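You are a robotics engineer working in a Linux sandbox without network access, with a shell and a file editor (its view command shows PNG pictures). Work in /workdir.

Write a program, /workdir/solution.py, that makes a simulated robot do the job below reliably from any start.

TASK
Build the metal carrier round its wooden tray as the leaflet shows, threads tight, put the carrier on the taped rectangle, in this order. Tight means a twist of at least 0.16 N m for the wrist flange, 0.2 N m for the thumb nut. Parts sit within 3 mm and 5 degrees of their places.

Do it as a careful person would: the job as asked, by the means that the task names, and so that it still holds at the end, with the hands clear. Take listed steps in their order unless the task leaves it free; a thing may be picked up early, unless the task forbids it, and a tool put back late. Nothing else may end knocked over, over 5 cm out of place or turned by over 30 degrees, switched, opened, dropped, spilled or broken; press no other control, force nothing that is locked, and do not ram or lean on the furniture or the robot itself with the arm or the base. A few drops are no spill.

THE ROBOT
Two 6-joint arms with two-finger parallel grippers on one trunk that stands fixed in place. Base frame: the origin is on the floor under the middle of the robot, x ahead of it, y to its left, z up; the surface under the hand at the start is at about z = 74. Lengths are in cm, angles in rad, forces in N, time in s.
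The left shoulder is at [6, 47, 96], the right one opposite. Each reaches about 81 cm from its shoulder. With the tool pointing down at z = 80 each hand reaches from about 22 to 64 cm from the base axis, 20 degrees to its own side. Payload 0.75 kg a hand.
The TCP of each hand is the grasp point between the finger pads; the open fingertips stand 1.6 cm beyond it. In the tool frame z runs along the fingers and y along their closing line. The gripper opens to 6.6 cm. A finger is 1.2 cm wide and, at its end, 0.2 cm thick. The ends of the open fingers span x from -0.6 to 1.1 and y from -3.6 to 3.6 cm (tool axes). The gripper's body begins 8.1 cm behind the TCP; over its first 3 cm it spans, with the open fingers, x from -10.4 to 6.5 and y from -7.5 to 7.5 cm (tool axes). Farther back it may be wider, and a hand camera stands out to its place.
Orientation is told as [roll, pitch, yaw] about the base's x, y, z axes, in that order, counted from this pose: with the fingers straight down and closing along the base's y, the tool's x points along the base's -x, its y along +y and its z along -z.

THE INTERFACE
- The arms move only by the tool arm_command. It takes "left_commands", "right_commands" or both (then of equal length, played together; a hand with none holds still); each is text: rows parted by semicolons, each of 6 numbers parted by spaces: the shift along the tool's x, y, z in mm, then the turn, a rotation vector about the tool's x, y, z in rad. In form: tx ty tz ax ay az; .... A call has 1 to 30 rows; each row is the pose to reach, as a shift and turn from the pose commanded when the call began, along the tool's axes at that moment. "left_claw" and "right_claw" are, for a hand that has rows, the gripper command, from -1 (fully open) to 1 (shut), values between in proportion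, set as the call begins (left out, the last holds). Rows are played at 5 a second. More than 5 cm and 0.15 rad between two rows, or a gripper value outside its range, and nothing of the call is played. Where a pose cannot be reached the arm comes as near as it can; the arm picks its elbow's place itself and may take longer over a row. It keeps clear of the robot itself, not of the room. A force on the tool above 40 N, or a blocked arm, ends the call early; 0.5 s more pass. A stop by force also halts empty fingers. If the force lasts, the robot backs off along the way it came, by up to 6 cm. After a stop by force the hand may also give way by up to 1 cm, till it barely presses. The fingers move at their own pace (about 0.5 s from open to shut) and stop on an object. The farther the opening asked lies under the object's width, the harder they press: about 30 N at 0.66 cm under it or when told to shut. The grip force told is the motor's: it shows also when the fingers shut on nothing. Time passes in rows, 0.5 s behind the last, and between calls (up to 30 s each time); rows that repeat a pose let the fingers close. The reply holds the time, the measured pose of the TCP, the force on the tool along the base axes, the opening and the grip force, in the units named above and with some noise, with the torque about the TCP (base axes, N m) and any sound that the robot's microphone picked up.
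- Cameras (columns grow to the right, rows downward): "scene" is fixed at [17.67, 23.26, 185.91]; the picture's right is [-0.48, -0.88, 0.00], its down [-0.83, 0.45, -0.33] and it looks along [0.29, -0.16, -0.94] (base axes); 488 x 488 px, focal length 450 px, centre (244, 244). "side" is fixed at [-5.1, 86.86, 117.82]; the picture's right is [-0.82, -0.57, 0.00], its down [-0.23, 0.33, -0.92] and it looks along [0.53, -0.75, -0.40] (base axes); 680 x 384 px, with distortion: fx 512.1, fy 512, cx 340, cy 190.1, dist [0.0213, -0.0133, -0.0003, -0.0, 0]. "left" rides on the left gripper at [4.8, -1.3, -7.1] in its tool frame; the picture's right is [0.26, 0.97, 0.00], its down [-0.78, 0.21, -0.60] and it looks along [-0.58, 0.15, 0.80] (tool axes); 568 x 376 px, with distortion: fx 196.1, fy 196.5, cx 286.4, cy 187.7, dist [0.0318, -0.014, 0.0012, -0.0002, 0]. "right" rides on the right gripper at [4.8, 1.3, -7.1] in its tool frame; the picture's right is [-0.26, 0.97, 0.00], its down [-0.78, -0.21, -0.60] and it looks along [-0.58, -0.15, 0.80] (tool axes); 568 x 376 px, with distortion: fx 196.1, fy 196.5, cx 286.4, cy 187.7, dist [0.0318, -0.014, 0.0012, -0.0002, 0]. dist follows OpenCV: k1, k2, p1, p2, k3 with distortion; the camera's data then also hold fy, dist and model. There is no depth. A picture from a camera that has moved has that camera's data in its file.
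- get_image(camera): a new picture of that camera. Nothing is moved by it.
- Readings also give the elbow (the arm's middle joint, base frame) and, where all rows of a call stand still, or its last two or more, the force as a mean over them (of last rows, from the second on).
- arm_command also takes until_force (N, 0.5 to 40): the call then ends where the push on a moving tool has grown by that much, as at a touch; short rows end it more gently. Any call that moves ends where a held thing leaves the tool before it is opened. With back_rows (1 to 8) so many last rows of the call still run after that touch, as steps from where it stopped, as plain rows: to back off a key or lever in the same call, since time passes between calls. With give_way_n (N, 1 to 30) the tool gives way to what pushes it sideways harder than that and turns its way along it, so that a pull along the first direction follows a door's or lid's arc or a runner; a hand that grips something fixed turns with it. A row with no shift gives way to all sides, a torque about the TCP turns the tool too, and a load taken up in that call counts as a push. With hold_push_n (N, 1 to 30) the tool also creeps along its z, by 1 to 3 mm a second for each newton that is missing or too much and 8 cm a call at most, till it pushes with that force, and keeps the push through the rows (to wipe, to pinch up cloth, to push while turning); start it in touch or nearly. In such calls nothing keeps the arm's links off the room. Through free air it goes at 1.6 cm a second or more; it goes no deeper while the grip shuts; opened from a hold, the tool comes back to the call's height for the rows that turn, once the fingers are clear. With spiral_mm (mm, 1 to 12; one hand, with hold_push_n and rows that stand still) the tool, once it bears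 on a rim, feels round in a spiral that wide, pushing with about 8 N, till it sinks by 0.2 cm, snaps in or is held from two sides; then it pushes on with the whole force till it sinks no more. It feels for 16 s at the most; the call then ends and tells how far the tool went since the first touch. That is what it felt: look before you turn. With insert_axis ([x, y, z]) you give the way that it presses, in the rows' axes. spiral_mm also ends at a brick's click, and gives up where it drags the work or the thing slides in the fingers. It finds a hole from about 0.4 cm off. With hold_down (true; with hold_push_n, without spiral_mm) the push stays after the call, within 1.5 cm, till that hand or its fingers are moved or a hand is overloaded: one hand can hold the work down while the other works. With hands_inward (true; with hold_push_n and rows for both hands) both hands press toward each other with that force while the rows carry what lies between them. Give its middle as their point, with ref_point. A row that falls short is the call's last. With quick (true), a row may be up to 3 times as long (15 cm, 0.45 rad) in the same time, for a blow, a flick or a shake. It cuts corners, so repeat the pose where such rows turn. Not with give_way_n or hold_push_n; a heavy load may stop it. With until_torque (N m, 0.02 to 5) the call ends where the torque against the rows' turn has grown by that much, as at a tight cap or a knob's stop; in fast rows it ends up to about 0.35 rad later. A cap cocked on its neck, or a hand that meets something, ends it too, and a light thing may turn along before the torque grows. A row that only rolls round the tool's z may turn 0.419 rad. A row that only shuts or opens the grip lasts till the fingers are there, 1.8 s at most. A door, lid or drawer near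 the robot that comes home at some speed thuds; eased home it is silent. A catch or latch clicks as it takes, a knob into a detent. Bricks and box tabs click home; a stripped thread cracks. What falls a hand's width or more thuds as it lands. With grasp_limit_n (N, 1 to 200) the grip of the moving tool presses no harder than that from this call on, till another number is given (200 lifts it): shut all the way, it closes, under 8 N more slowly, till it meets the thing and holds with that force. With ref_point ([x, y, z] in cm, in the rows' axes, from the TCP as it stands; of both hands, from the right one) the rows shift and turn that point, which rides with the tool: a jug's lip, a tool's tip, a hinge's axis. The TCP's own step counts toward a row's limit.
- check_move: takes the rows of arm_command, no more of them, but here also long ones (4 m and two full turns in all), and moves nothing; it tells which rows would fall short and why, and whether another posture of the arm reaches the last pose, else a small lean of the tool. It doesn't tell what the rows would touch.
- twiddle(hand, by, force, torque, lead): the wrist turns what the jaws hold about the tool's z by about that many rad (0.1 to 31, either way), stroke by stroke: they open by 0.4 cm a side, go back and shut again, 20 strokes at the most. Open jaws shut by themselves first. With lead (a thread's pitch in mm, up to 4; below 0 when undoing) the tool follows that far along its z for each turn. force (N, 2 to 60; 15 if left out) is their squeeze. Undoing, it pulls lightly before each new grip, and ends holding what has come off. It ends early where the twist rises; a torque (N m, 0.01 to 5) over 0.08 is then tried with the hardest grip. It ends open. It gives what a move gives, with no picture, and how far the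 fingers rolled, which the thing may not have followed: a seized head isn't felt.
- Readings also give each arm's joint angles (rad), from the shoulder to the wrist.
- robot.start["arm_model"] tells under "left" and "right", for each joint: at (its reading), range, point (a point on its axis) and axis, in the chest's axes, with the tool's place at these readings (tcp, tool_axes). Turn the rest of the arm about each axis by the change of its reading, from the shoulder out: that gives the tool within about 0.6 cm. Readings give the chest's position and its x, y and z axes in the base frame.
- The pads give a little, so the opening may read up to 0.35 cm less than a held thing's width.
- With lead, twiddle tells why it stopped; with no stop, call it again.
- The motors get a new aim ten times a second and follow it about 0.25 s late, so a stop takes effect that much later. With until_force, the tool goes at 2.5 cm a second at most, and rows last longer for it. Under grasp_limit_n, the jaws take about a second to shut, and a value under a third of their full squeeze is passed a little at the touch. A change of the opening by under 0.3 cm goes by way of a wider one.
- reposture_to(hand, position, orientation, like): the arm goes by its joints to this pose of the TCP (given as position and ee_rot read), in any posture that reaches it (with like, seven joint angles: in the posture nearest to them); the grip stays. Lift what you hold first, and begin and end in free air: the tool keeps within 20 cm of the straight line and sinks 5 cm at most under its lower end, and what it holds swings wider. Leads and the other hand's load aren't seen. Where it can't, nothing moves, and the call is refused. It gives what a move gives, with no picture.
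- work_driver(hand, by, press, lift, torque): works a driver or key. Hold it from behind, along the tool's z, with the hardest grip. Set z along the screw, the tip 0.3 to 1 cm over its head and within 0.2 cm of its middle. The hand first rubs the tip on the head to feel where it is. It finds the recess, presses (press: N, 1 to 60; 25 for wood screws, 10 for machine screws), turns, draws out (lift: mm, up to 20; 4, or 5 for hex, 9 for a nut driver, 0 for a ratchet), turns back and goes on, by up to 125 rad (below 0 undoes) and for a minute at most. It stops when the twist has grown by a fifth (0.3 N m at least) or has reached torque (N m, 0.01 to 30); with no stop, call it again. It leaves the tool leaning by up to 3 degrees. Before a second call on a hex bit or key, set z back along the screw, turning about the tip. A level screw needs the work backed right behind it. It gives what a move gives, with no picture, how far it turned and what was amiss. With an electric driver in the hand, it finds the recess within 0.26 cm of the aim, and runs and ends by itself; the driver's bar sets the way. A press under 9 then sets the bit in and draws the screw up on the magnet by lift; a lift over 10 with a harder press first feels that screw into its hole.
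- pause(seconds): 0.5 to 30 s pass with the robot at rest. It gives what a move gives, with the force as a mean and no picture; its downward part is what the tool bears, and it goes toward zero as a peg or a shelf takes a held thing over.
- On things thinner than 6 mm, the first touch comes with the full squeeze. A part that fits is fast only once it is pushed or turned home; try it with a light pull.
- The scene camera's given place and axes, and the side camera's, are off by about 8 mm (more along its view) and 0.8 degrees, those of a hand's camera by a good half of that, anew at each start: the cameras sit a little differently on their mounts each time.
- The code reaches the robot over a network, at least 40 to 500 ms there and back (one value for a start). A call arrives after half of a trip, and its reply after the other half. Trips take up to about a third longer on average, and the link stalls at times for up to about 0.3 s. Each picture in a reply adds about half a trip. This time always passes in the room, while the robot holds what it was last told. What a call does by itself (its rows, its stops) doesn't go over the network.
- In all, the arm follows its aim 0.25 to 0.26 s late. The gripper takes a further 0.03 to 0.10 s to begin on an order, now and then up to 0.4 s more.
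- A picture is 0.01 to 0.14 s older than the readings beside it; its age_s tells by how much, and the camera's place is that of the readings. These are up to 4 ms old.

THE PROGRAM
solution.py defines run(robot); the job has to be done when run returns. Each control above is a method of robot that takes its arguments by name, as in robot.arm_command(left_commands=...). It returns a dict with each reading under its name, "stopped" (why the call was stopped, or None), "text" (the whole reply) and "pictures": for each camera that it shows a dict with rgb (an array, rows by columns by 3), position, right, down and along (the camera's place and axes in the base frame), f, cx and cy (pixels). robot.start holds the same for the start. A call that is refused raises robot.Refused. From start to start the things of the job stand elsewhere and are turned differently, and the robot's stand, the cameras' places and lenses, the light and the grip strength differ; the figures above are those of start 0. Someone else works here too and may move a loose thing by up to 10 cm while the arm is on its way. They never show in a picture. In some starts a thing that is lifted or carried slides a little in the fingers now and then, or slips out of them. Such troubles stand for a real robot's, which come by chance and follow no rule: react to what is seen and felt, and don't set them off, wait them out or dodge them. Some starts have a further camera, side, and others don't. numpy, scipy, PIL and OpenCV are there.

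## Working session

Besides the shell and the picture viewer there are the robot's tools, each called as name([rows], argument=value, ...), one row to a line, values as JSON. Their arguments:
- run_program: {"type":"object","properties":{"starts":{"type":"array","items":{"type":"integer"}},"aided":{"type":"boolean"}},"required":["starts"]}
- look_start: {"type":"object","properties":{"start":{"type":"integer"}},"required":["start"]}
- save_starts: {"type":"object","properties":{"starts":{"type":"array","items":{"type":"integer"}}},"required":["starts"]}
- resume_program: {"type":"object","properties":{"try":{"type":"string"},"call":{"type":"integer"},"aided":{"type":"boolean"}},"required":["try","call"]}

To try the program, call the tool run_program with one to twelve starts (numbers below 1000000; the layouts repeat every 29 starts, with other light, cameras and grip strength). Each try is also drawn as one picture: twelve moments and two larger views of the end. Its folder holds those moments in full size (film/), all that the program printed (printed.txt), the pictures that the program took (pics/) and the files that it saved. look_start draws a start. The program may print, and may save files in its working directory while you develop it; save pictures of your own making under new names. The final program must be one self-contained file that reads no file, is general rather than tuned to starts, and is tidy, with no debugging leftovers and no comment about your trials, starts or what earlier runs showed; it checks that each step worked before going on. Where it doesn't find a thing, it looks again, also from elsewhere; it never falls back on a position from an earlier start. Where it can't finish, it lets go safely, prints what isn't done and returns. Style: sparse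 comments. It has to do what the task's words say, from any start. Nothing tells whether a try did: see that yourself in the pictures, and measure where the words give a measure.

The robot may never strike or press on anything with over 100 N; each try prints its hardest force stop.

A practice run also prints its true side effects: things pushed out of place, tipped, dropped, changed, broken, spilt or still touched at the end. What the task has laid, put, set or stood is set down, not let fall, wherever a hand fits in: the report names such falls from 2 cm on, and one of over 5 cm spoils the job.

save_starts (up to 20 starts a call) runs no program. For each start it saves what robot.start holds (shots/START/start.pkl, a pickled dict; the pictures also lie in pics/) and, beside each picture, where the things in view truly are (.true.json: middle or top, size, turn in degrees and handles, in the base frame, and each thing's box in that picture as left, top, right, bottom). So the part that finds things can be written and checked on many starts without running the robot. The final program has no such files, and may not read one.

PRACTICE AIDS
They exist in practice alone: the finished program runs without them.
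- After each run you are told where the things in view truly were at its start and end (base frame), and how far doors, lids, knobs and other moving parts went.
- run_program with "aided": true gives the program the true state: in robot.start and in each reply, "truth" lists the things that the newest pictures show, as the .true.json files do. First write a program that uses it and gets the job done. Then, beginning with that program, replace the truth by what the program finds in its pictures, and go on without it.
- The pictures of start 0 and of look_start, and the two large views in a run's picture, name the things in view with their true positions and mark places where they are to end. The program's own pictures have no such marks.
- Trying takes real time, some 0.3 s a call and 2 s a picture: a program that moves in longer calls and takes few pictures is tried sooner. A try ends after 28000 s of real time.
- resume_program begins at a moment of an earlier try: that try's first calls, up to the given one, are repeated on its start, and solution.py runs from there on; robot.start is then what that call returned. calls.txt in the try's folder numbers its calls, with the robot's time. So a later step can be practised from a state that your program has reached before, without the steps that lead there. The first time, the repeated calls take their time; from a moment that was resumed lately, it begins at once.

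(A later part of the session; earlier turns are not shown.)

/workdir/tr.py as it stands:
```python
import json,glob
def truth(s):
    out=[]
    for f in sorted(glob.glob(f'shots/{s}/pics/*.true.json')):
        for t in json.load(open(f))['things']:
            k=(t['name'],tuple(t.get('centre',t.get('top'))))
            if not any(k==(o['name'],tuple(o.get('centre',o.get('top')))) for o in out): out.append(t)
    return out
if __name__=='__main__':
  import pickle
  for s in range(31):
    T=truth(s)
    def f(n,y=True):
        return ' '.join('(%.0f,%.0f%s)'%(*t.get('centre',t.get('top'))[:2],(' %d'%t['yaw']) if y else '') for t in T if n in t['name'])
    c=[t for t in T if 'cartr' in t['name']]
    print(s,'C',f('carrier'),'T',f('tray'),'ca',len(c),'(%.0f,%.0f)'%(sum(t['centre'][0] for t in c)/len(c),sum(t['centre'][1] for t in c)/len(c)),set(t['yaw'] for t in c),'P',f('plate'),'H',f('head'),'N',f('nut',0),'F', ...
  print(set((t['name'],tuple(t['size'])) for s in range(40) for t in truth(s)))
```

```bash
cd /workdir && cat src/k_job.py build.py dv/hooks.py dry.py ed.py; ls dv; cat dv/e4.py
```

```text
# ---------------------------------------------------------------- the job

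TOP = FRAME + 15.0
SEATED = spread(0.1, 0.1, 0.03, 0.002, 0.002, 0.01)


class Seat:
    """The place of a part on its base; mouth is how far above it the part first meets anything."""

    def __init__(self, base, at, mouth, points, within, yaw=0.0, play=SEATED):
        self.base, self.rel, self.mouth, self.within, self.play = base, Pose(at, Rz(yaw)), mouth, within, play
        self.points, self.thing = np.array(points, float), None

    @property
    def pose(self):
        return self.base.pose @ self.rel

    def nearest(self, thing, pose):
        """The seated pose that is nearest to a pose of the thing."""
        rel = self.pose.inv @ pose
        if thing.name == "cartridge":
            return self.pose @ Pose(R=Rx(np.arctan2(rel.R[2, 1], rel.R[2, 2])))
        return self.pose @ Pose(R=Rz(rel.yaw - (wrap(rel.yaw, thing.period) if thing.period else 0)))

    def miss(self, thing):
        """How a thing lies off the seat, in the seat's axes."""
        return both(self.pose.R.T) @ thing.pose.minus(self.nearest(thing, thing.pose))

    def holds(self, thing):
        miss = self.miss(thing)
        return norm(miss[:2]) < 0.28 and -0.4 < miss[2] < 0.25 and norm(miss[3:]) < 0.06


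class Job(Mover):
    def __init__(self, robot):
        super().__init__(robot)
        self.builder, carrier, head = self.left, self.carrier, self.head
        self.tray_seat = Seat(carrier, (0, 0, FRAME), 2.15, oblong(7.3, 6, 0), 0.1)
        self.grooves = [Seat(self.tray, (0, PITCH * (i - 2), 1.37), 1.85, [(-6.8, 0, 0), (6.8, 0, 0)], 0.13, PI * i,
                             spread(0.12, 0.08, 0.03, 0.001, 0.01, 0.015)) for i in range(5)]
        self.slots = [Seat(carrier, (s * SLOT, 0, FRAME), 2.15, [(0, -6, 0), (0, 6, 0)], 0.08,
                           play=spread(0.04, 0.12, 0.03, 0.003, 0.02, 0.005)) for s in SIDES]
        self.head_seat = Seat(carrier, (0, 0, TOP), ROD_TOP - TOP, [(-ROD, 0, 0), (ROD, 0, 0)], 0.07,
                              play=spread(0.05, 0.05, 0.04, 0.01, 0.003, 0.005))
        self.rods = [Seat(head, (s * ROD, 0, 0.68), ROD_TOP - TOP - 0.68, [(0, 0, 0)], 0.07) for s in SIDES]
        self.stud = Seat(head, (0, 0, 3.26), 1.34, [(0, 0, 0)], 0.07)
        self.nipples = [Seat(head, (s * NIPPLE, 0, 3.16), 1.14, [(0, 0, 0)], 0.07) for s in SIDES]

    def prepare(self):
        self.survey()
        for arm in self.arms:
            self.calibrate(arm, 6)
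        for thing in self.missing():
            self.find(thing)
        self.builder = min(self.arms, key=lambda arm: norm(self.pad.pose.p - SHOULDER[arm.name]))
        for thing in self.loose():
            if not any(s.mark is thing.mark and s.eye is not self.scene for s in self.sightings) and not self.confirm(thing):
                self.mistakes.append((thing, thing.pose.p))
                thing.mark = None
                self.find(thing)
        self.find_tips()

    def find_tips(self):
        """Sees which way each cartridge points."""
        unsure = [t for t in self.cartridges if t.base is self.pad]
        for _ in range(5):
            view = self.look(self.pad.pose.p + EZ, 22, 30)
            if view and self.spot(view, self.pad):
                for thing in list(unsure):
                    play = both(self.pad.pose.R) @ thing.play @ both(self.pad.pose.R).T
                    fits = [self.fit(view, thing, pose, 2 * play) for pose in thing.pose @ Pose(R=Rz(ENDS))]
                    worse, better = sorted(fits, key=lambda fit: fit.score)
                    if better.part > 0.6 and better.score > max(0.95, worse.score + 0.15):
                        thing.rel = self.pad.pose.inv @ better.pose
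                        unsure.remove(thing)
            if not unsure:
                return
        raise Trouble("the cartridges are not made out")

    def route_to(self, thing, seat, pose=None):
        return self.transfer(self.builder, thing, seat.pose @ variants(thing), seat.mouth + 1.5, pose)

    def fetch(self, things, seat):
        """Gets one of the things into the builder's hand, held so that it can go to the seat."""
        for _ in range(4):
            cost, grip, thing = min(((*self.route_to(t, seat), t) for t in things), key=lambda plan: plan[0])
            if cost < (7 if thing.name in FETCHING else np.inf):
                return self.take(self.builder, thing, grip)
            movable = [t for t in things if t.name in FETCHING]
            if not movable:
                break
            thing = min(movable, key=lambda t: norm(t.pose.p - seat.pose.p))
            self.relay(thing, self.builder, lambda pose: self.route_to(thing, seat, pose)[0] < 5.5)
        if not grip:
            raise Trouble(f"the {things[0].name} cannot be brought to its place")
        self.take(self.builder, thing, grip)

    def bring(self, arm, thing, seat):
        grip = copy.copy(arm.grip)
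        grip.held, targets = thing.rel.inv, seat.pose @ variants(thing)
        k = self.landing(arm, thing, grip[None], targets, seat.mouth + 1.5)[2]
        if k is None:
            k = np.argmin(self.effort(arm, targets @ thing.rel.inv, seat.mouth + 1.5))
        self.travel(arm, (targets[k] @ thing.rel.inv).shifted((seat.mouth + 1.5) * EZ))

    def sight(self, arm, thing, seat):
        """The tool's pose with the thing seated, by what the hand's camera shows of both."""
        self.check_hold(arm)
        view = self.picture(arm)
        self.measure(view, seat.base)
        self.measure(view, thing)
        return seat.nearest(thing, thing.pose) @ thing.rel.inv

    def align(self, arm, thing, seat):
        """Holds a thing just over the mouth of its seat; gives the tool's pose with the thing seated."""
        for _ in range(4):
            goal = self.sight(arm, thing, seat)
            over, points = goal.shifted((seat.mouth + 0.4) * EZ), thing.rel(seat.points)
            miss = over(points) - arm.pose(points)
            if norm(miss[:, :2], axis=1).max() < 0.3 and np.abs(miss[:, 2]).max() < 0.5:
                break
            if norm(miss[:, :2], axis=1).max() > 0.6:
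                arm.line(over.shifted(0.6 * EZ), 0.8)
            arm.line(over, 0.6)
        arm.settle(over, points, seat.within, 0.25, 4)
        return goal

    def lower(self, arm, goal, heights):
        """Goes down by stages, feeling round where it is held up; tells whether it got through."""
        turn = np.linspace(0, 4 * PI, 48)
        round_about = np.c_[np.cos(turn), np.sin(turn), 0 * turn] * np.minimum(0.1 + turn / 40, 4 * PI - turn)[:, None]
        for height in heights:
            aim = goal.shifted(height * EZ)
            arm.line(aim, 0.3, free=False)
            if arm.pose.p[2] > goal.p[2] + max(height, 0) + 0.3:
                arm.follow([joints(arm.name, aim.shifted(round_about))], 0.3, free=False)
                if arm.pose.p[2] > goal.p[2] + max(height, 0) + 0.35:
                    return False
        return True

    def lay(self, arm, thing, seat):
        for _ in range(5):
            goal = self.align(arm, thing, seat)
            if self.lower(arm, goal, np.linspace(seat.mouth - 0.65, -0.3, 3)):
                self.sight(arm, thing, seat)
                if seat.holds(thing):
                    return
            arm.rise(goal.p[2] + seat.mouth + 0.6 - arm.pose.p[2], 0.5)
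        raise Trouble(f"the {thing.name} does not go into its place")

    def leave(self, arm, thing, seat):
        arm.rest()
        thing.ride(seat.base, seat.base.pose.inv @ thing.pose, seat.play)
        self.let_go(arm, arm.grip.release, arm.grip.above + 1)

    def install(self, things, seat, fasten):
        """Takes one of the things to a seat, and sees that it is there."""
        arm = self.builder
        if not self.holding(arm):
            self.fetch([t for t in things if t.on(self.carrier)] or things, seat)
        thing = self.holding(arm)
        self.bring(arm, thing, seat)
        fasten(arm, thing, seat)
        self.leave(arm, thing, seat)
        self.measure(self.picture(arm), thing)
        if not seat.holds(thing):
            raise Trouble(f"the {thing.name} does not sit right")
        seat.thing = thing

    def recover(self, trouble):
        """Frees the hands of what they do not hold, and finds again what has gone astray."""
        for arm in self.arms:
            if arm not in self.parked:
                if not self.holding(arm) and arm.width < 1.2:
                    arm.jaws(1.4)
                if self.room(arm)(arm.angles[None]) < 0.5:
                    arm.rise(2.5)
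        if isinstance(trouble, Unseen) and not isinstance(trouble.thing.base, Arm):
            thing = trouble.thing
            while thing.base is not None:
                thing = thing.base
            if not self.confirm(thing):
                thing.lose()
        for thing in self.missing():
            self.find(thing)

    def persist(self, step, *args):
        for _ in range(5):
            try:
                return step(*args)
            except Trouble as trouble:
                self.recover(trouble)
        step(*args)

    def fill(self, things, seats, fasten):
        for seat in seats:
            self.persist(self.install, [t for t in things if all(s.thing is not t for s in seats)], seat, fasten)

    def place_for_tray(self):
        def suits(limit=5.0):
            return self.route_to(self.tray, self.tray_seat)[0] < limit

        if not suits(8.0):
            shoulder = SHOULDER[self.builder.name]
            self.shift_carrier(self.station(lambda spots: np.maximum(norm(spots.p - shoulder, axis=1) - 64, 0), suits))

    def place_for_building(self):
        def cost(spots):
            wrists = spots(vec((-ROD, 0, TOP + 5 + WRIST), (ROD, 0, TOP + 5 + WRIST), (0, 0, TOP + 9 + WRIST)))
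            reach = norm(wrists - SHOULDER[self.builder.name], axis=2)
            return np.where(reach.max(1) < 58, ((np.maximum(reach - 51, 0) / 2.5) ** 2).sum(1), np.inf)

        def suits():
            plans = list(zip(self.cartridges, self.grooves)) + list(zip(self.plates, self.slots))
            return all(self.route_to(thing, seat)[1] for thing, seat in plans if not thing.on(self.carrier)
                       and self.usable(self.builder, thing, GRIPS[thing.name], thing.pose).cost.size or thing.base is self.pad)

        self.shift_carrier(self.station(cost, suits))

    def screw_on(self, arm, thing, seat):
        raise NotImplementedError

    def click_on(self, arm, thing, seat):
        raise NotImplementedError

    def steps(self):
        return [("finding the parts", self.prepare),
                ("room for the tray", lambda: self.persist(self.place_for_tray)),
                ("the tray", lambda: self.fill([self.tray], [self.tray_seat], self.lay)),
                ("room for building", lambda: self.persist(self.place_for_building)),
                ("the cartridges", lambda: self.fill(self.cartridges, self.grooves, self.lay)),
                ("the side plates", lambda: self.fill(self.plates, self.slots, self.lay)),
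                ("the head", lambda: self.fill([self.head], [self.head_seat], self.lay)),
                ("the thumb nuts", lambda: self.fill(self.nuts, self.rods, self.screw_on)),
                ("the flange", lambda: self.fill([self.flange], [self.stud], self.screw_on)),
                ("the couplers", lambda: self.fill(self.couplers, self.nipples, self.click_on)),
                ("the carrier onto the rectangle", lambda: self.persist(self.deliver))]
import sys,glob
s=''.join(open(f).read() for f in sorted(glob.glob('/workdir/src/[a-k]_*.py')))
if len(sys.argv)>1: s+=open('/workdir/dv/hooks.py').read()+open('/workdir/dv/%s.py'%sys.argv[1]).read()+'\n\ndef run(robot):\n    devrun(main,robot)\n'
compile(s,'solution.py','exec'); open('/workdir/solution.py','w').write(s); print(len(s.split('\n')),'lines')


# ======== development hooks
import pickle, time, traceback, copy
np.set_printoptions(precision=3, suppress=True, linewidth=200)
class D: pics=[]; calls=[]; lines=[]; t=0; B=None; truth=None; n=0; cpu=0
def say(*a):
    D.lines.append('[%d %.0fs p%d] '%(D.n,D.t,len(D.pics))+' '.join(str(x) for x in a))
def PP(T): return None if T is None else (np.array(T.p),np.array(T.R))
def fmt(T): return '(%.2f %.2f %.2f y%.1f t%.1f)'%(*T.p,np.degrees(T.yaw),np.degrees(np.arccos(min(1,abs(T.R[2,2])))))
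class Proxy:
    def __init__(s,r): s._r=r; s.start=r.start; s.Refused=r.Refused; D.truth=r.start.get('truth')
    def __getattr__(s,k):
        f=getattr(s._r,k)
        def g(**a):
            D.n+=1
            try: r=f(**a)
            except Exception as e: say('REFUSED',k,str(e)[:300]); raise
            D.t=r.get('time',D.t)
            if r.get('truth'): D.truth=r['truth']
            D.calls.append((k,{x:y for x,y in a.items()},{x:y for x,y in r.items() if x not in('pictures','arm_model')}))
            if k=='get_image': D.last=dict(r['pictures'][a['camera']]); D.last['truth']=r.get('truth')
            else:
                keys=('time:','left_','right_','chest','left joints','right joints')
                extra=[l for l in r['text'].split('\n') if l and not l.startswith(keys)]
                if extra: say('  <%s>'%k,' | '.join(extra)[:500])
            return r
        return g
def state(B): return [(t.name,PP(t.pose)) if t.known else (t.name,None) for t in B.things]
def wrapm(cls,name):
    def deco(h):
        f=getattr(cls,name); setattr(cls,name,lambda self,*a,**k:h(f,self,*a,**k))
    return deco
@wrapm(Bench,'picture')
def _(f,B,eye):
    v=f(B,eye); D.B=B; p=D.last; p.update(cam=eye.name,q=v.q.copy(),width=getattr(eye,'width',0),n=D.n,t=D.t,fits=[],x=eye.x.copy(),mount=PP(eye.mount),state=state(B))
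    p['rgb']=cv2.imencode('.png',p['rgb'])[1]; v.rec=p; v.i=len(D.pics); D.pics.append(p); return v
@wrapm(Bench,'fit')
def _(f,B,view,thing,pose,cov,whole=False):
    r=f(B,view,thing,pose,cov,whole)
    if not whole:
        d=r.pose.minus(pose)
        view.rec['fits'].append(dict(i=B.things.index(thing),rel=PP(r.rel),guess=PP(pose),share=r.share,tint=r.tint,part=r.part,info=getattr(r,'info',None),held=thing.base is view.eye))
        say('   fit pic',view.i,view.eye.name,thing.name,'sh%.2f ti%.2f pa%.2f off%.1f'%(r.share,r.tint,r.part,getattr(r,'off',0)),'d',np.round(d[:3],2),np.round(np.degrees(d[3:]),1))
    return r
@wrapm(Bench,'hunt')
def _(f,B,view,thing,*a,**k):
    r=f(B,view,thing,*a,**k); say('hunt',view.i,thing.name,fmt(thing.pose) if r else 'NO',k); return r
def dump():
    B=D.B
    out=dict(pics=D.pics,calls=D.calls)
    if B:
        out['x']={e.name:e.x for e in B.arms+[B.scene]}; out['state']=state(B)
        ids={}
        out['sight']=[dict(eye=s.eye.name,q=s.q,mark=None if s.mark is None else ids.setdefault(id(s.mark),len(ids)),pose=s.mark and PP(s.mark.pose),rel=PP(s.rel),W=s.weight,miss=s.miss) for s in B.sightings]
        for a in B.arms: say(a.name,'x',np.round(np.degrees(a.x[:6]),2),np.round(a.x[6:9],2),np.round(np.degrees(a.x[9:]),2),'stick',np.round(a.stick*1000,1))
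    pickle.dump(out,open('data.pkl','wb')); open('log.txt','w').write('\n'.join(D.lines)+'\n')
def tr(name): return [t for t in D.truth if name in t['name']]
def devrun(main,robot):
    t0=time.time(); c0=time.process_time()
    try: main(Proxy(robot))
    except Exception: say(traceback.format_exc()); print(traceback.format_exc()[-600:])
    say('real %.0f cpu %.0f'%(time.time()-t0,time.process_time()-c0)); print(D.lines[-1]); dump()
# kinematic dry run of the planners on the true layouts
from dev import *
import lay,ba,traceback
from lay import layout,panel,put,uv
def dry(s,verbose=False,jitter=0,seed=0):
    st=start(s); L=layout(s); log_=[]; rs=np.random.default_rng(seed)
    class R: start=st; Refused=ValueError
    B=Job(R()); rect=L['rectangle'][0]; x,y=rect.p[:2]
    B.table=vec((x-15.3,y-31),(x+55.5,y-31),(x+55.5,y+97),(x-15.3,y+97))
    cnt={}
    for t in B.things:
        if t.name in L:
            T=L[t.name][cnt.get(t.name,0)]; cnt[t.name]=cnt.get(t.name,0)+1
            if t.name=='pad' and T.R[1,0]>0: T=T@Pose(R=Rz(PI))
            t.stand(T)
    B.leaflet.stand(flat(x+36,y+30,0))
    if jitter:
        t=B.loose()[rs.integers(6)]; sp=B.free_spots(t); d=norm(sp.p-t.pose.p,axis=1); sp=sp[(d<10)&(d>4)]
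        if len(sp.p): t.stand(sp[rs.integers(len(sp.p))])
    stat=dict(rows=0,maxs=0)
    for a in B.arms:
        a.cov=a.cov*1e-3
        def play(aims,opening=None,a=a,**o):
            stat['rows']+=len(aims.p)+2.5; a.aim=aims[-1]
            if opening is not None: a.width=opening if opening>0 else a.pending
            return True
        def follow(legs,step=3.2,free=True,a=a,f=a.follow,**o):
            assert all(np.isfinite(l).all() for l in legs); f(legs,step,False); a.q=legs[-1][-1]; stat['maxs']=max(stat['maxs'],stretch(a.name,chain(a.name,np.vstack(legs))[0]).max()); return True
        a.play=play; a.follow=follow
    def come_to(arm,thing,grip,f=B.come_to):
        arm.pending=grip.width; R=grip.held.R
        log_.append('%s:%s%s%s'%(arm.name[0].upper(),thing.name[:4],'/%d'%round(np.degrees(np.arcsin(R[2,0]))) if abs(R[2,0])>.01 else '','s%d'%round(np.degrees(grip.skew)) if grip.skew and thing.name=='plate' else '')+'(%.0f)'%grip.cost); f(arm,thing,grip)
    B.come_to=come_to; B.picture=lambda e:None; B.spot=lambda *a,**k:True; B.review=lambda:None; B.confirm=lambda t:True
    B.screw_on=B.click_on=B.lay; B.prepare=lambda:None
    shots=[]; trails=[]
    def snap(n):
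        im=panel(rect,[(t.name,t.pose) for t in B.placed()],'%d %s'%(s,n))
        for T in trails: put(im,*T,col=(0,0,255),fill=False)
        trails.clear(); shots.append(im)
    def sd(arm,target,f=B.set_down): trails.append((B.holding(arm).name,target)); f(arm,target)
    B.set_down=sd
    def rec(tr): log_.append('!'+str(tr)); raise tr
    B.recover=rec
    t0=time.process_time()
    try:
        for n,f in B.steps():
            f(); log_.append('|')
            if n=='room for building': log_.append('S2(%.0f,%.0f,%.0f)'%(*B.carrier.pose.p[:2],np.degrees(B.carrier.pose.yaw)))
            if n in('room for building','the couplers'): snap(n)
    except Exception as e:
        log_.append('FAIL '+n+' '+repr(e)); snap('fail')
        if not isinstance(e,Trouble) or verbose: traceback.print_exc()
    print(s,'cpu %.0f t %.0f maxs %.1f'%(time.process_time()-t0,stat['rows']*.2,stat['maxs']),' '.join(log_).replace('| |','|'),flush=True)
    return shots,B
if __name__=='__main__':
    from multiprocessing import Pool
    S=[int(a) for a in sys.argv[1:]] or range(29)
    def one(s): return dry(s,len(S)==1)[0]
    with Pool(2) as P: out=P.map(one,S,1)
    mont([i for o in out for i in (o+o)[:2]],4 if len(S)<15 else 6,'v/a.png',1 if len(S)<15 else .8)
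def sub(f,a,b,n=1):
    f='/workdir/'+f; s=open(f).read(); assert a in s,(f,a); assert n==0 or s.count(a)==1,('many',f,a); open(f,'w').write(s.replace(a,b))
def between(f,a,b,new):
    f='/workdir/'+f; s=open(f).read(); i=s.index(a); j=s.index(b,i+1) if b else len(s); open(f,'w').write(s[:i]+new+s[j:])
e3.py
e4.py
hooks.py
def trp(name,near=None):
    L=tr(name)
    if not L: return None
    t=min(L,key=lambda t:norm(np.array(t['centre'][:2])-near[:2])) if near is not None else L[0]
    return t['centre'],t['yaw'],t['tilt']
def weigh(a,robot,tag):
    T=a.pose; out=[]
    for s in (1,-1):
        a.line(T.shifted((1+s)*1.2*EZ),1,learn=False); a.line(T.shifted(1.2*EZ),.5,learn=False); r=robot.pause(seconds=1.0); a.read(r)
        out.append(np.r_[r[a.name+'_force'],1000*(a.q-joints(a.name,a.aim))[1:3]])
    say('weigh',tag,out[0],out[1],'mean',np.mean(out,0))
def look(B,a,t,tag,wide=(1,4)):
    v=B.picture(a); v.rec['tag']=tag; ok=B.spot(v,t,wide,.05)
    say(tag,ok,'w %.2f f %.1f'%(a.width,a.reply[a.name+'_finger_force']),'pose',fmt(t.pose),'truth',trp(t.name,t.pose.p)); return v
def main(robot):
    B=Hands(robot); D.B=B
    B.survey()
    a=B.right; B.calibrate(a,5)
    C=B.carrier
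    for t in B.things[:12]: say(t.name,t.known and fmt(t.pose))
    g=grid((0,PI),np.radians((30,38,46,54)),np.radians((-30,-15,0,15,30)),(PI/2,-PI/2))
    R=Ry(g[:,1])@Rz(g[:,3])@Ry(g[:,2])@DOWN
    G=Pose(R=Rz(g[:,0]))@Pose(vec(HANDLE,0,HANDLE_Z)-R@vec(0.3,0,0.3),R)
    i,c=B.clear(a,C.pose@G,2*g[:,2]**2+2*g[:,1],3.0)
    say('grip',None if i is None else np.degrees(g[i]),c)
    if i is not None:
        G=G[i]; B.come_to(a,C,G,3.0,2.0); a.jaws(0,5); look(B,a,C,'gripped')
        rel=a.pose.inv@C.pose
        def drag(T,tag):
            P=C.pose; d=T.minus(P); path=P.nudged(np.linspace(0,1,30)[:,None]*d)@rel.inv
            if not np.isfinite(a.strain(path)).all(): say('no reach',tag); return
            ok=a.follow([joints(a.name,path)],.6,learn=False); r=a.force
            C.stand(a.pose@rel,1,.1); look(B,a,C,tag)
            say('  ',tag,ok,'force',r,'lag',a.pose.minus(path[-1]),'slip',(rel.inv@a.pose.inv@C.pose).minus(Pose()))
        side=np.sign(G.p[0]); P0=C.pose
        drag(P0@Pose((3*side,0,0)),'pull'); drag(P0,'push')
        s=1 if (P0.R[:,1]@(SHOULDER['right']-P0.p))>0 else -1
        drag(P0@Pose((0,3*s,0)),'side'); drag(P0,'back')
        drag(P0@Pose(R=Rz(.3*s*side)),'turn'); drag(P0,'unturn')
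        T=a.pose; C.ride(a,a.pose.inv@C.pose,spread(.3,.3,.3,.08,.08,.08))
        a.line(T.shifted(1.5*EZ),.5,learn=False); look(B,a,C,'lift1'); a.line(T.shifted(3*EZ),.5,learn=False); look(B,a,C,'lift2'); weigh(a,robot,'carrier'); B.picture(B.scene)
        a.line(T.shifted(-.1*EZ),.5,learn=False); a.jaws(3.0); C.stand(flat(*C.pose.p[:2],C.pose.yaw),1,.1); a.line(T.shifted(3*EZ)); weigh(a,robot,'empty'); look(B,a,C,'released'); a.jaws(OPEN); B.park(a)
    a=B.left; B.calibrate(a,6)
    TIL=(-30,-15,0,15,30)
    jobs=[(B.tray,Grips([(0,-8.745,1.25),(0,8.745,1.25)],(0,PI),TIL,.31,1.4),1.2),
          (B.cartridges[2],Grips([(-.8,0,-.25)],(0,PI),TIL,1.95,2.9),1.6),
          (B.plates[0],Grips([(0,y,13.3) for y in(-2.8,2.8)],(PI/2,-PI/2),TIL,.4,2.0),2.0)]
    for t,G,above in jobs:
        if t.name=='cartridge':
            for c in B.cartridges: c.rel=c.rel@Pose(R=Rz(PI)) if c.pose.R[1,0]>0 else c.rel
        i,c=B.clear(a,t.pose@G.pose,G.cost,G.gape); say(t.name,i,c)
        if i is None: continue
        B.come_to(a,t,G.pose[i],G.gape,above); look(B,a,t,'round'); T=a.pose; was=t.base,t.rel,t.play,t.pose
        a.jaws(0,5); t.ride(a,a.pose.inv@t.pose,spread(.1,.1,.1,.03,.02,.02)); r0=t.rel; look(B,a,t,'shut'); say('  inhand',t.rel.minus(r0))
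        a.line(T.shifted(2.5*EZ),.6,learn=False); look(B,a,t,'lifted'); say('  inhand',t.rel.minus(r0)); 
        if t.name!='plate':
            weigh(a,robot,t.name); look(B,a,t,'weighed'); say('  inhand',t.rel.minus(r0))
        a.line(T.shifted(2*EZ),.6,learn=False); a.settle(T.shifted(2*EZ)); a.line(T,.4,learn=False); look(B,a,t,'down'); a.jaws(G.gape)
        t.stand(was[3]) if was[0] is None else t.ride(*was[:3])
        a.line(T.shifted(2.5*EZ),.6,learn=False); weigh(a,robot,'empty'); look(B,a,t,'left')
```

View /workdir/start0/pics/000_scene.png

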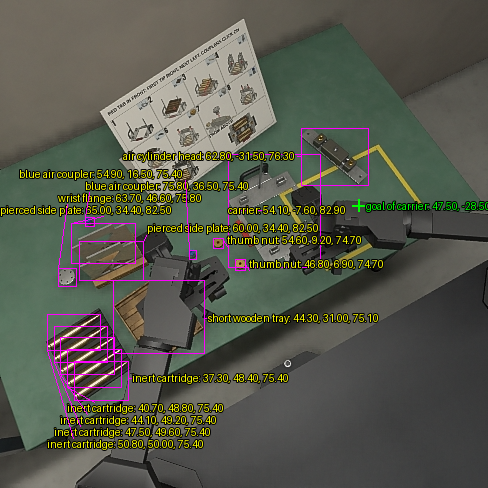

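```bash
cd /workdir && cat lay.py dev.py && cat runs/007_start7/log.txt | head -60 | cut -c1-220
```

```text
from dev import *
from tr import truth
import ba
def layout(s):
    """true poses by name"""
    T=truth(s); L={}
    def g(n): return [t for t in T if n in t['name']]
    L['carrier']=[tpose(t) for t in g('carrier')]; L['tray']=[tpose(t) for t in g('tray')]; L['head']=[tpose(t) for t in g('head')]
    L['nut']=[tpose(t) for t in g('nut')]; L['flange']=[tpose(t) for t in g('flange')]; L['coupler']=[tpose(t) for t in g('coupler')]
    L['rectangle']=[tpose(t) for t in g('rectangle')]
    c=np.array([t['centre'] for t in g('cartridge')]); 
    if len(c)==5:
        d=c[-1]-c[0]; L['pad']=[flat(*c.mean(0)[:2],np.arctan2(d[1],d[0])+PI/2)]
    p=g('plate')
    if len(p)==2: L['rack']=[flat(*np.mean([t['centre'] for t in p],0)[:2],np.radians(p[0]['yaw']))]
    return L
COL=dict(carrier=(160,160,160),tray=(60,140,200),head=(0,0,0),nut=(0,160,255),flange=(200,0,200),coupler=(255,0,0),pad=(70,70,70),rack=(30,80,120))
K=2.6
def uv(p): return np.stack([(72-p[...,1])*K,(92-p[...,0])*K],-1)
def panel(rect,items,label=''):
    im=np.full((int(90*K),int(150*K),3),255,np.uint8)
    if rect is not None:
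        x,y=rect.p[:2]; cv2.fillPoly(im,[uv(vec((x-15.5,y-31),(x+55.5,y-31),(x+55.5,y+97),(x-15.5,y+97))).astype(np.int32)],(215,240,215))
        cv2.polylines(im,[uv(rect(oblong(16.5,12.5,0))).astype(np.int32)],True,(0,200,220),2)
    for s in SHOULDER.values():
        for r in (52,68): cv2.circle(im,tuple(uv(s).astype(int)),int(r*K),(150,150,255) if r==52 else (220,200,200),1,cv2.LINE_AA)
    for n,T in items: put(im,n,T)
    cv2.putText(im,str(label),(3,16),0,.55,(0,0,0),1,cv2.LINE_AA)
    return im
def put(im,n,T,col=None,fill=True):
    if n not in COL: return
    for m,h in ba.SH(n).boxes:
        q=(uv(T(m+oblong(h[0],h[1],0)))*8).astype(np.int32)
        cv2.fillPoly(im,[q],col or COL[n],cv2.LINE_AA,3) if fill else cv2.polylines(im,[q],True,col or COL[n],1,cv2.LINE_AA,3)
    if n=='carrier': cv2.circle(im,tuple(uv(T(vec(0,-10,0))).astype(int)),3,(0,0,255),-1)
if __name__=='__main__':
    ims=[]
    for s in range(29):
        L=layout(s); ims.append(panel(L['rectangle'][0] if L['rectangle'] else None,[(n,T) for n in L for T in L[n]],s))
    mont(ims,4)
import pickle,json,sys,glob,time
for _f in sorted(glob.glob('/workdir/src/[a-k]_*.py')): exec(compile(open(_f).read(),_f,'exec'))
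from mont import mont,lab
np.set_printoptions(precision=3,suppress=True,linewidth=200)
def draw(view,items,s=3,crop=None,others=(),col=(0,0,255),gam=1):
    im=cv2.resize(view.rgb[:,:,::-1],None,fx=s,fy=s,interpolation=cv2.INTER_CUBIC); allv=[np.zeros((0,2))]
    if gam!=1: im=(255*(im/255.)**gam).astype(np.uint8)
    for sh,rel in items:
        E=visible(view,sh,rel,[(a,b,-0.02) for a,b in items if b is not rel]+list(others),px=3)
        uv=(view.project(rel(E[:,:3]))+.5)*s-.5; allv.append(uv)
        for u in uv: cv2.circle(im,(int(u[0]*8),int(u[1]*8)),5,col,-1,cv2.LINE_AA,3)
    if isinstance(crop,str):
        uv=np.vstack(allv); a=np.maximum(uv.min(0)-10*s,0).astype(int); b=(uv.max(0)+10*s).astype(int); im=im[a[1]:b[1],a[0]:b[0]]
    elif crop: im=im[crop[1]*s:crop[3]*s,crop[0]*s:crop[2]*s]
    return np.ascontiguousarray(im)
def rectify(view,rel,xr,yr,z,ppc=40,axes=(0,1,2),grid=True):
    xs=np.arange(xr[0],xr[1],1/ppc); ys=np.arange(yr[1],yr[0],-1/ppc)
    P=np.zeros((len(ys),len(xs),3)); P[...,axes[0]]=xs; P[...,axes[1]]=ys[:,None]; P[...,axes[2]]=z
    uv=view.project(P@rel.R.T+rel.p).astype(np.float32)
    im=cv2.remap(np.ascontiguousarray(view.rgb[:,:,::-1]),uv[...,0],uv[...,1],cv2.INTER_CUBIC)
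    if grid:
      for x in range(int(np.ceil(xr[0])),int(xr[1])+1):
        u=int(round((x-xr[0])*ppc)); cv2.putText(im,str(x),(u-6,12),0,.4,(0,255,255),1)
        for y in range(int(np.ceil(yr[0])),int(yr[1])+1):
            v=int(round((yr[1]-y)*ppc)); cv2.drawMarker(im,(u,v),(255,0,255),0,5)
      for y in range(int(np.ceil(yr[0])),int(yr[1])+1): cv2.putText(im,str(y),(0,int((yr[1]-y)*ppc)+4),0,.4,(0,255,255),1)
    return im
def tpose(t):
    T=flat(*t.get('centre',t.get('top'))[:2],np.radians(t['yaw']))
    return T@Pose((0,.7,0)) if t['name']=='carrier' else T
def start(s): return pickle.load(open(f'/workdir/shots/{s}/start.pkl','rb'))
[3 7s p1] hunt 0 leaflet (71.70 -8.11 74.00 y10.2 t0.0) {'ease': 0.0}
[3 7s p1] hunt 0 rectangle (42.56 -38.49 74.00 y90.4 t0.0) {'ease': 0.0}
[3 7s p1] hunt 0 carrier (47.49 -6.40 74.00 y-7.9 t0.0) {'ease': 0.0}
[3 7s p1] hunt 0 tray (38.46 18.88 74.00 y99.4 t0.0) {'ease': 0.0}
[3 7s p1] hunt 0 pad (38.56 39.56 74.00 y82.5 t0.0) {'ease': 0.0}
[3 7s p1] hunt 0 rack (56.18 30.97 74.00 y-1.4 t0.0) {'ease': 0.0}
[3 7s p1] hunt 0 head (71.64 -36.84 74.00 y19.2 t0.0) {'ease': 0.0}
[3 7s p1] hunt 0 flange (52.68 13.49 74.00 y-0.0 t0.0) {'ease': 0.0}
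[3 7s p1] hunt 0 nut (46.27 -37.37 74.00 y0.1 t0.0) {'ease': 0.0}
[3 7s p1] hunt 0 nut NO {'ease': 0.0}
[3 7s p1] hunt 0 coupler (59.30 16.68 74.00 y0.1 t0.0) {'ease': 0.0}
[3 7s p1] hunt 0 coupler (63.99 8.56 74.00 y0.0 t0.0) {'ease': 0.0}
[3 7s p1] hunt 0 nut NO {'ease': 0.1}
[6 17s p2] hunt 1 nut NO {'ease': 0.0}
[6 17s p2] hunt 1 nut NO {'ease': 0.2}
[9 22s p3] hunt 2 nut NO {'ease': 0.0}
[9 22s p3] hunt 2 nut NO {'ease': 0.30000000000000004}
[11 28s p4]    fit pic 3 right carrier sh0.88 ti0.90 pa0.91 off1.6 d [ 0.63 -1.58 -2.2 ] [-3.7 -3.2  1.9]
[11 28s p4]    fit pic 3 right rectangle sh1.00 ti1.00 pa0.01 off0.0 d [ 0.01 -0.02  0.  ] [-0. -0. -0.]
[11 28s p4]    fit pic 3 right nut sh0.00 ti0.00 pa0.00 off0.0 d [ 0. -0. -0.] [ 0. -0.  0.]
[13 32s p5]    fit pic 4 right carrier sh0.95 ti0.93 pa0.70 off1.0 d [-0.12 -0.27 -0.16] [-0.4  0.1  0. ]
[13 32s p5]    fit pic 4 right flange sh0.88 ti1.00 pa1.00 off0.4 d [-0.02 -0.06 -0.06] [-0.1  0.   0. ]
[15 35s p6]    fit pic 5 right carrier sh0.94 ti0.84 pa0.94 off0.6 d [-0.11  0.06  0.02] [-0.  -0.1 -0. ]
[17 38s p7]    fit pic 6 right carrier sh0.94 ti0.91 pa0.90 off0.9 d [ 0.04 -0.09 -0.04] [-0.2 -0.1 -0.1]
[17 38s p7]    fit pic 6 right flange sh0.90 ti1.00 pa1.00 off0.3 d [-0.   -0.05 -0.03] [-0.   0.  -0.1]
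[19 39s p8]    fit pic 7 right carrier sh0.93 ti0.95 pa0.65 off0.9 d [ 0.03 -0.03  0.02] [-0.1 -0.1  0. ]
[19 39s p8] leaflet (71.23 -7.75 74.00 y10.4 t0.0)
[19 39s p8] rectangle (41.99 -37.85 74.00 y90.5 t0.0)
[19 39s p8] carrier (46.92 -5.86 74.01 y-7.8 t0.1)
[19 39s p8] tray (37.90 19.26 74.00 y99.5 t0.0)
[19 39s p8] pad (38.04 39.95 74.00 y82.6 t0.0)
[19 39s p8] rack (55.61 31.42 74.00 y-1.3 t0.0)
[19 39s p8] head (71.18 -36.39 74.00 y19.3 t0.0)
[19 39s p8] flange (52.09 13.86 74.00 y-0.0 t0.0)
[19 39s p8] nut (45.82 -36.96 74.00 y0.1 t0.0)
[19 39s p8] nut False
[19 39s p8] coupler (58.75 17.11 74.00 y0.1 t0.0)
[19 39s p8] coupler (63.44 9.00 74.00 y0.0 t0.0)
[19 39s p8] grip [180.  30.   0. -90.] 1.316167503418154
[22 46s p9]    fit pic 8 right carrier sh0.92 ti0.95 pa0.69 off2.1 d [ 0.09 -0.17 -0.02] [-0.4 -0.1 -0.4]
[24 49s p10]    fit pic 9 right carrier sh0.91 ti0.82 pa0.66 off1.6 d [-0.03  0.01  0.  ] [-0.2 -0.2 -0. ]
[28 54s p11]    fit pic 10 right carrier sh0.91 ti0.87 pa0.57 off1.3 d [ 0.09 -0.06 -0.  ] [-0.1 -0.2 -0. ]
[28 54s p11] gripped True w 1.10 f 25.9 pose (46.97 -5.90 73.99 y-7.9 t0.2) truth ([47.7, -7.2, 82.9], -8.0, 0)
[30 57s p12]    fit pic 11 right carrier sh0.91 ti0.87 pa0.57 off2.2 d [-0.17  0.11 -0.04] [-0.2 -0.3  0.2]
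[30 57s p12] pull True w 0.95 f 26.0 pose (43.96 -5.58 73.98 y-7.8 t0.1) truth ([44.6, -6.8, 82.9], -8.0, 0)
[30 57s p12]    pull True force [ 5.5 11.2 -3.9] lag [ 0.065 -0.133 -0.21  -0.008 -0.002 -0.002] slip [-0.127  0.085  0.167  0.008  0.004  0.004]
[32 60s p13]    fit pic 12 right carrier sh0.90 ti0.86 pa0.56 off1.8 d [-0.13  0.01  0.02] [-0.2 -0.2 -0. ]
[32 60s p13] push True w 0.89 f 25.8 pose (46.69 -5.89 74.00 y-8.1 t0.1) truth ([47.4, -7.2, 82.9], -8.0, 0)
[32 60s p13]    push True force [ -5.7 -11.6   2.4] lag [-0.164  0.024 -0.194 -0.002  0.004 -0.002] slip [-0.094  0.004  0.252  0.003 -0.002 -0.001]
[34 64s p14]    fit pic 13 right carrier sh0.84 ti0.81 pa0.57 off1.2 d [-0.13  0.27  0.05] [-0.2  0.   0.8]
[34 64s p14] side True w 0.88 f 26.2 pose (46.46 -8.28 74.02 y-6.2 t0.0) truth ([47.1, -9.6, 82.9], -6.0, 0)
[34 64s p14]    side True force [ 3.5 13.2 -5.9] lag [-0.12   0.139 -0.208 -0.007 -0.003  0.016] slip [-0.061  0.271  0.185  0.007  0.006  0.015]
[36 68s p15]    fit pic 14 right carrier sh0.90 ti0.86 pa0.56 off1.8 d [-0.24 -0.03 -0.01] [-0.1 -0.2 -0.6]
[36 68s p15] back True w 0.88 f 26.1 pose (46.64 -6.29 73.99 y-9.4 t0.1) truth ([47.3, -7.6, 82.9], -10.0, 0)
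[36 68s p15]    back True force [-2.6 -8.3  0.8] lag [-0.154 -0.084 -0.23  -0.002  0.003 -0.016] slip [-0.119 -0.11   0.255  0.003 -0.001 -0.011]
[38 73s p16]    fit pic 15 right carrier sh0.91 ti0.74 pa0.55 off1.7 d [-0.14 -0.3   0.01] [-0.2 -0.2 -1. ]
[38 73s p16] turn True w 0.89 f 26.0 pose (46.88 -6.71 74.00 y6.7 t0.1) truth ([47.8, -7.9, 82.9], 6.0, 0)
[38 73s p16]    turn True force [ 4.6 11.2 -8. ] lag [-0.007 -0.215 -0.248  0.003  0.005 -0.026] slip [-0.141 -0.257  0.31  -0.002 -0.003 -0.018]
[40 78s p17]    fit pic 16 right carrier sh0.90 ti0.86 pa0.57 off1.1 d [-0.2   0.32  0.02] [-0.1 -0.1  1. ]
[40 78s p17] unturn True w 0.88 f 25.8 pose (46.71 -5.49 74.00 y-5.9 t0.0) truth ([47.5, -6.8, 82.9], -6.0, 0)
```

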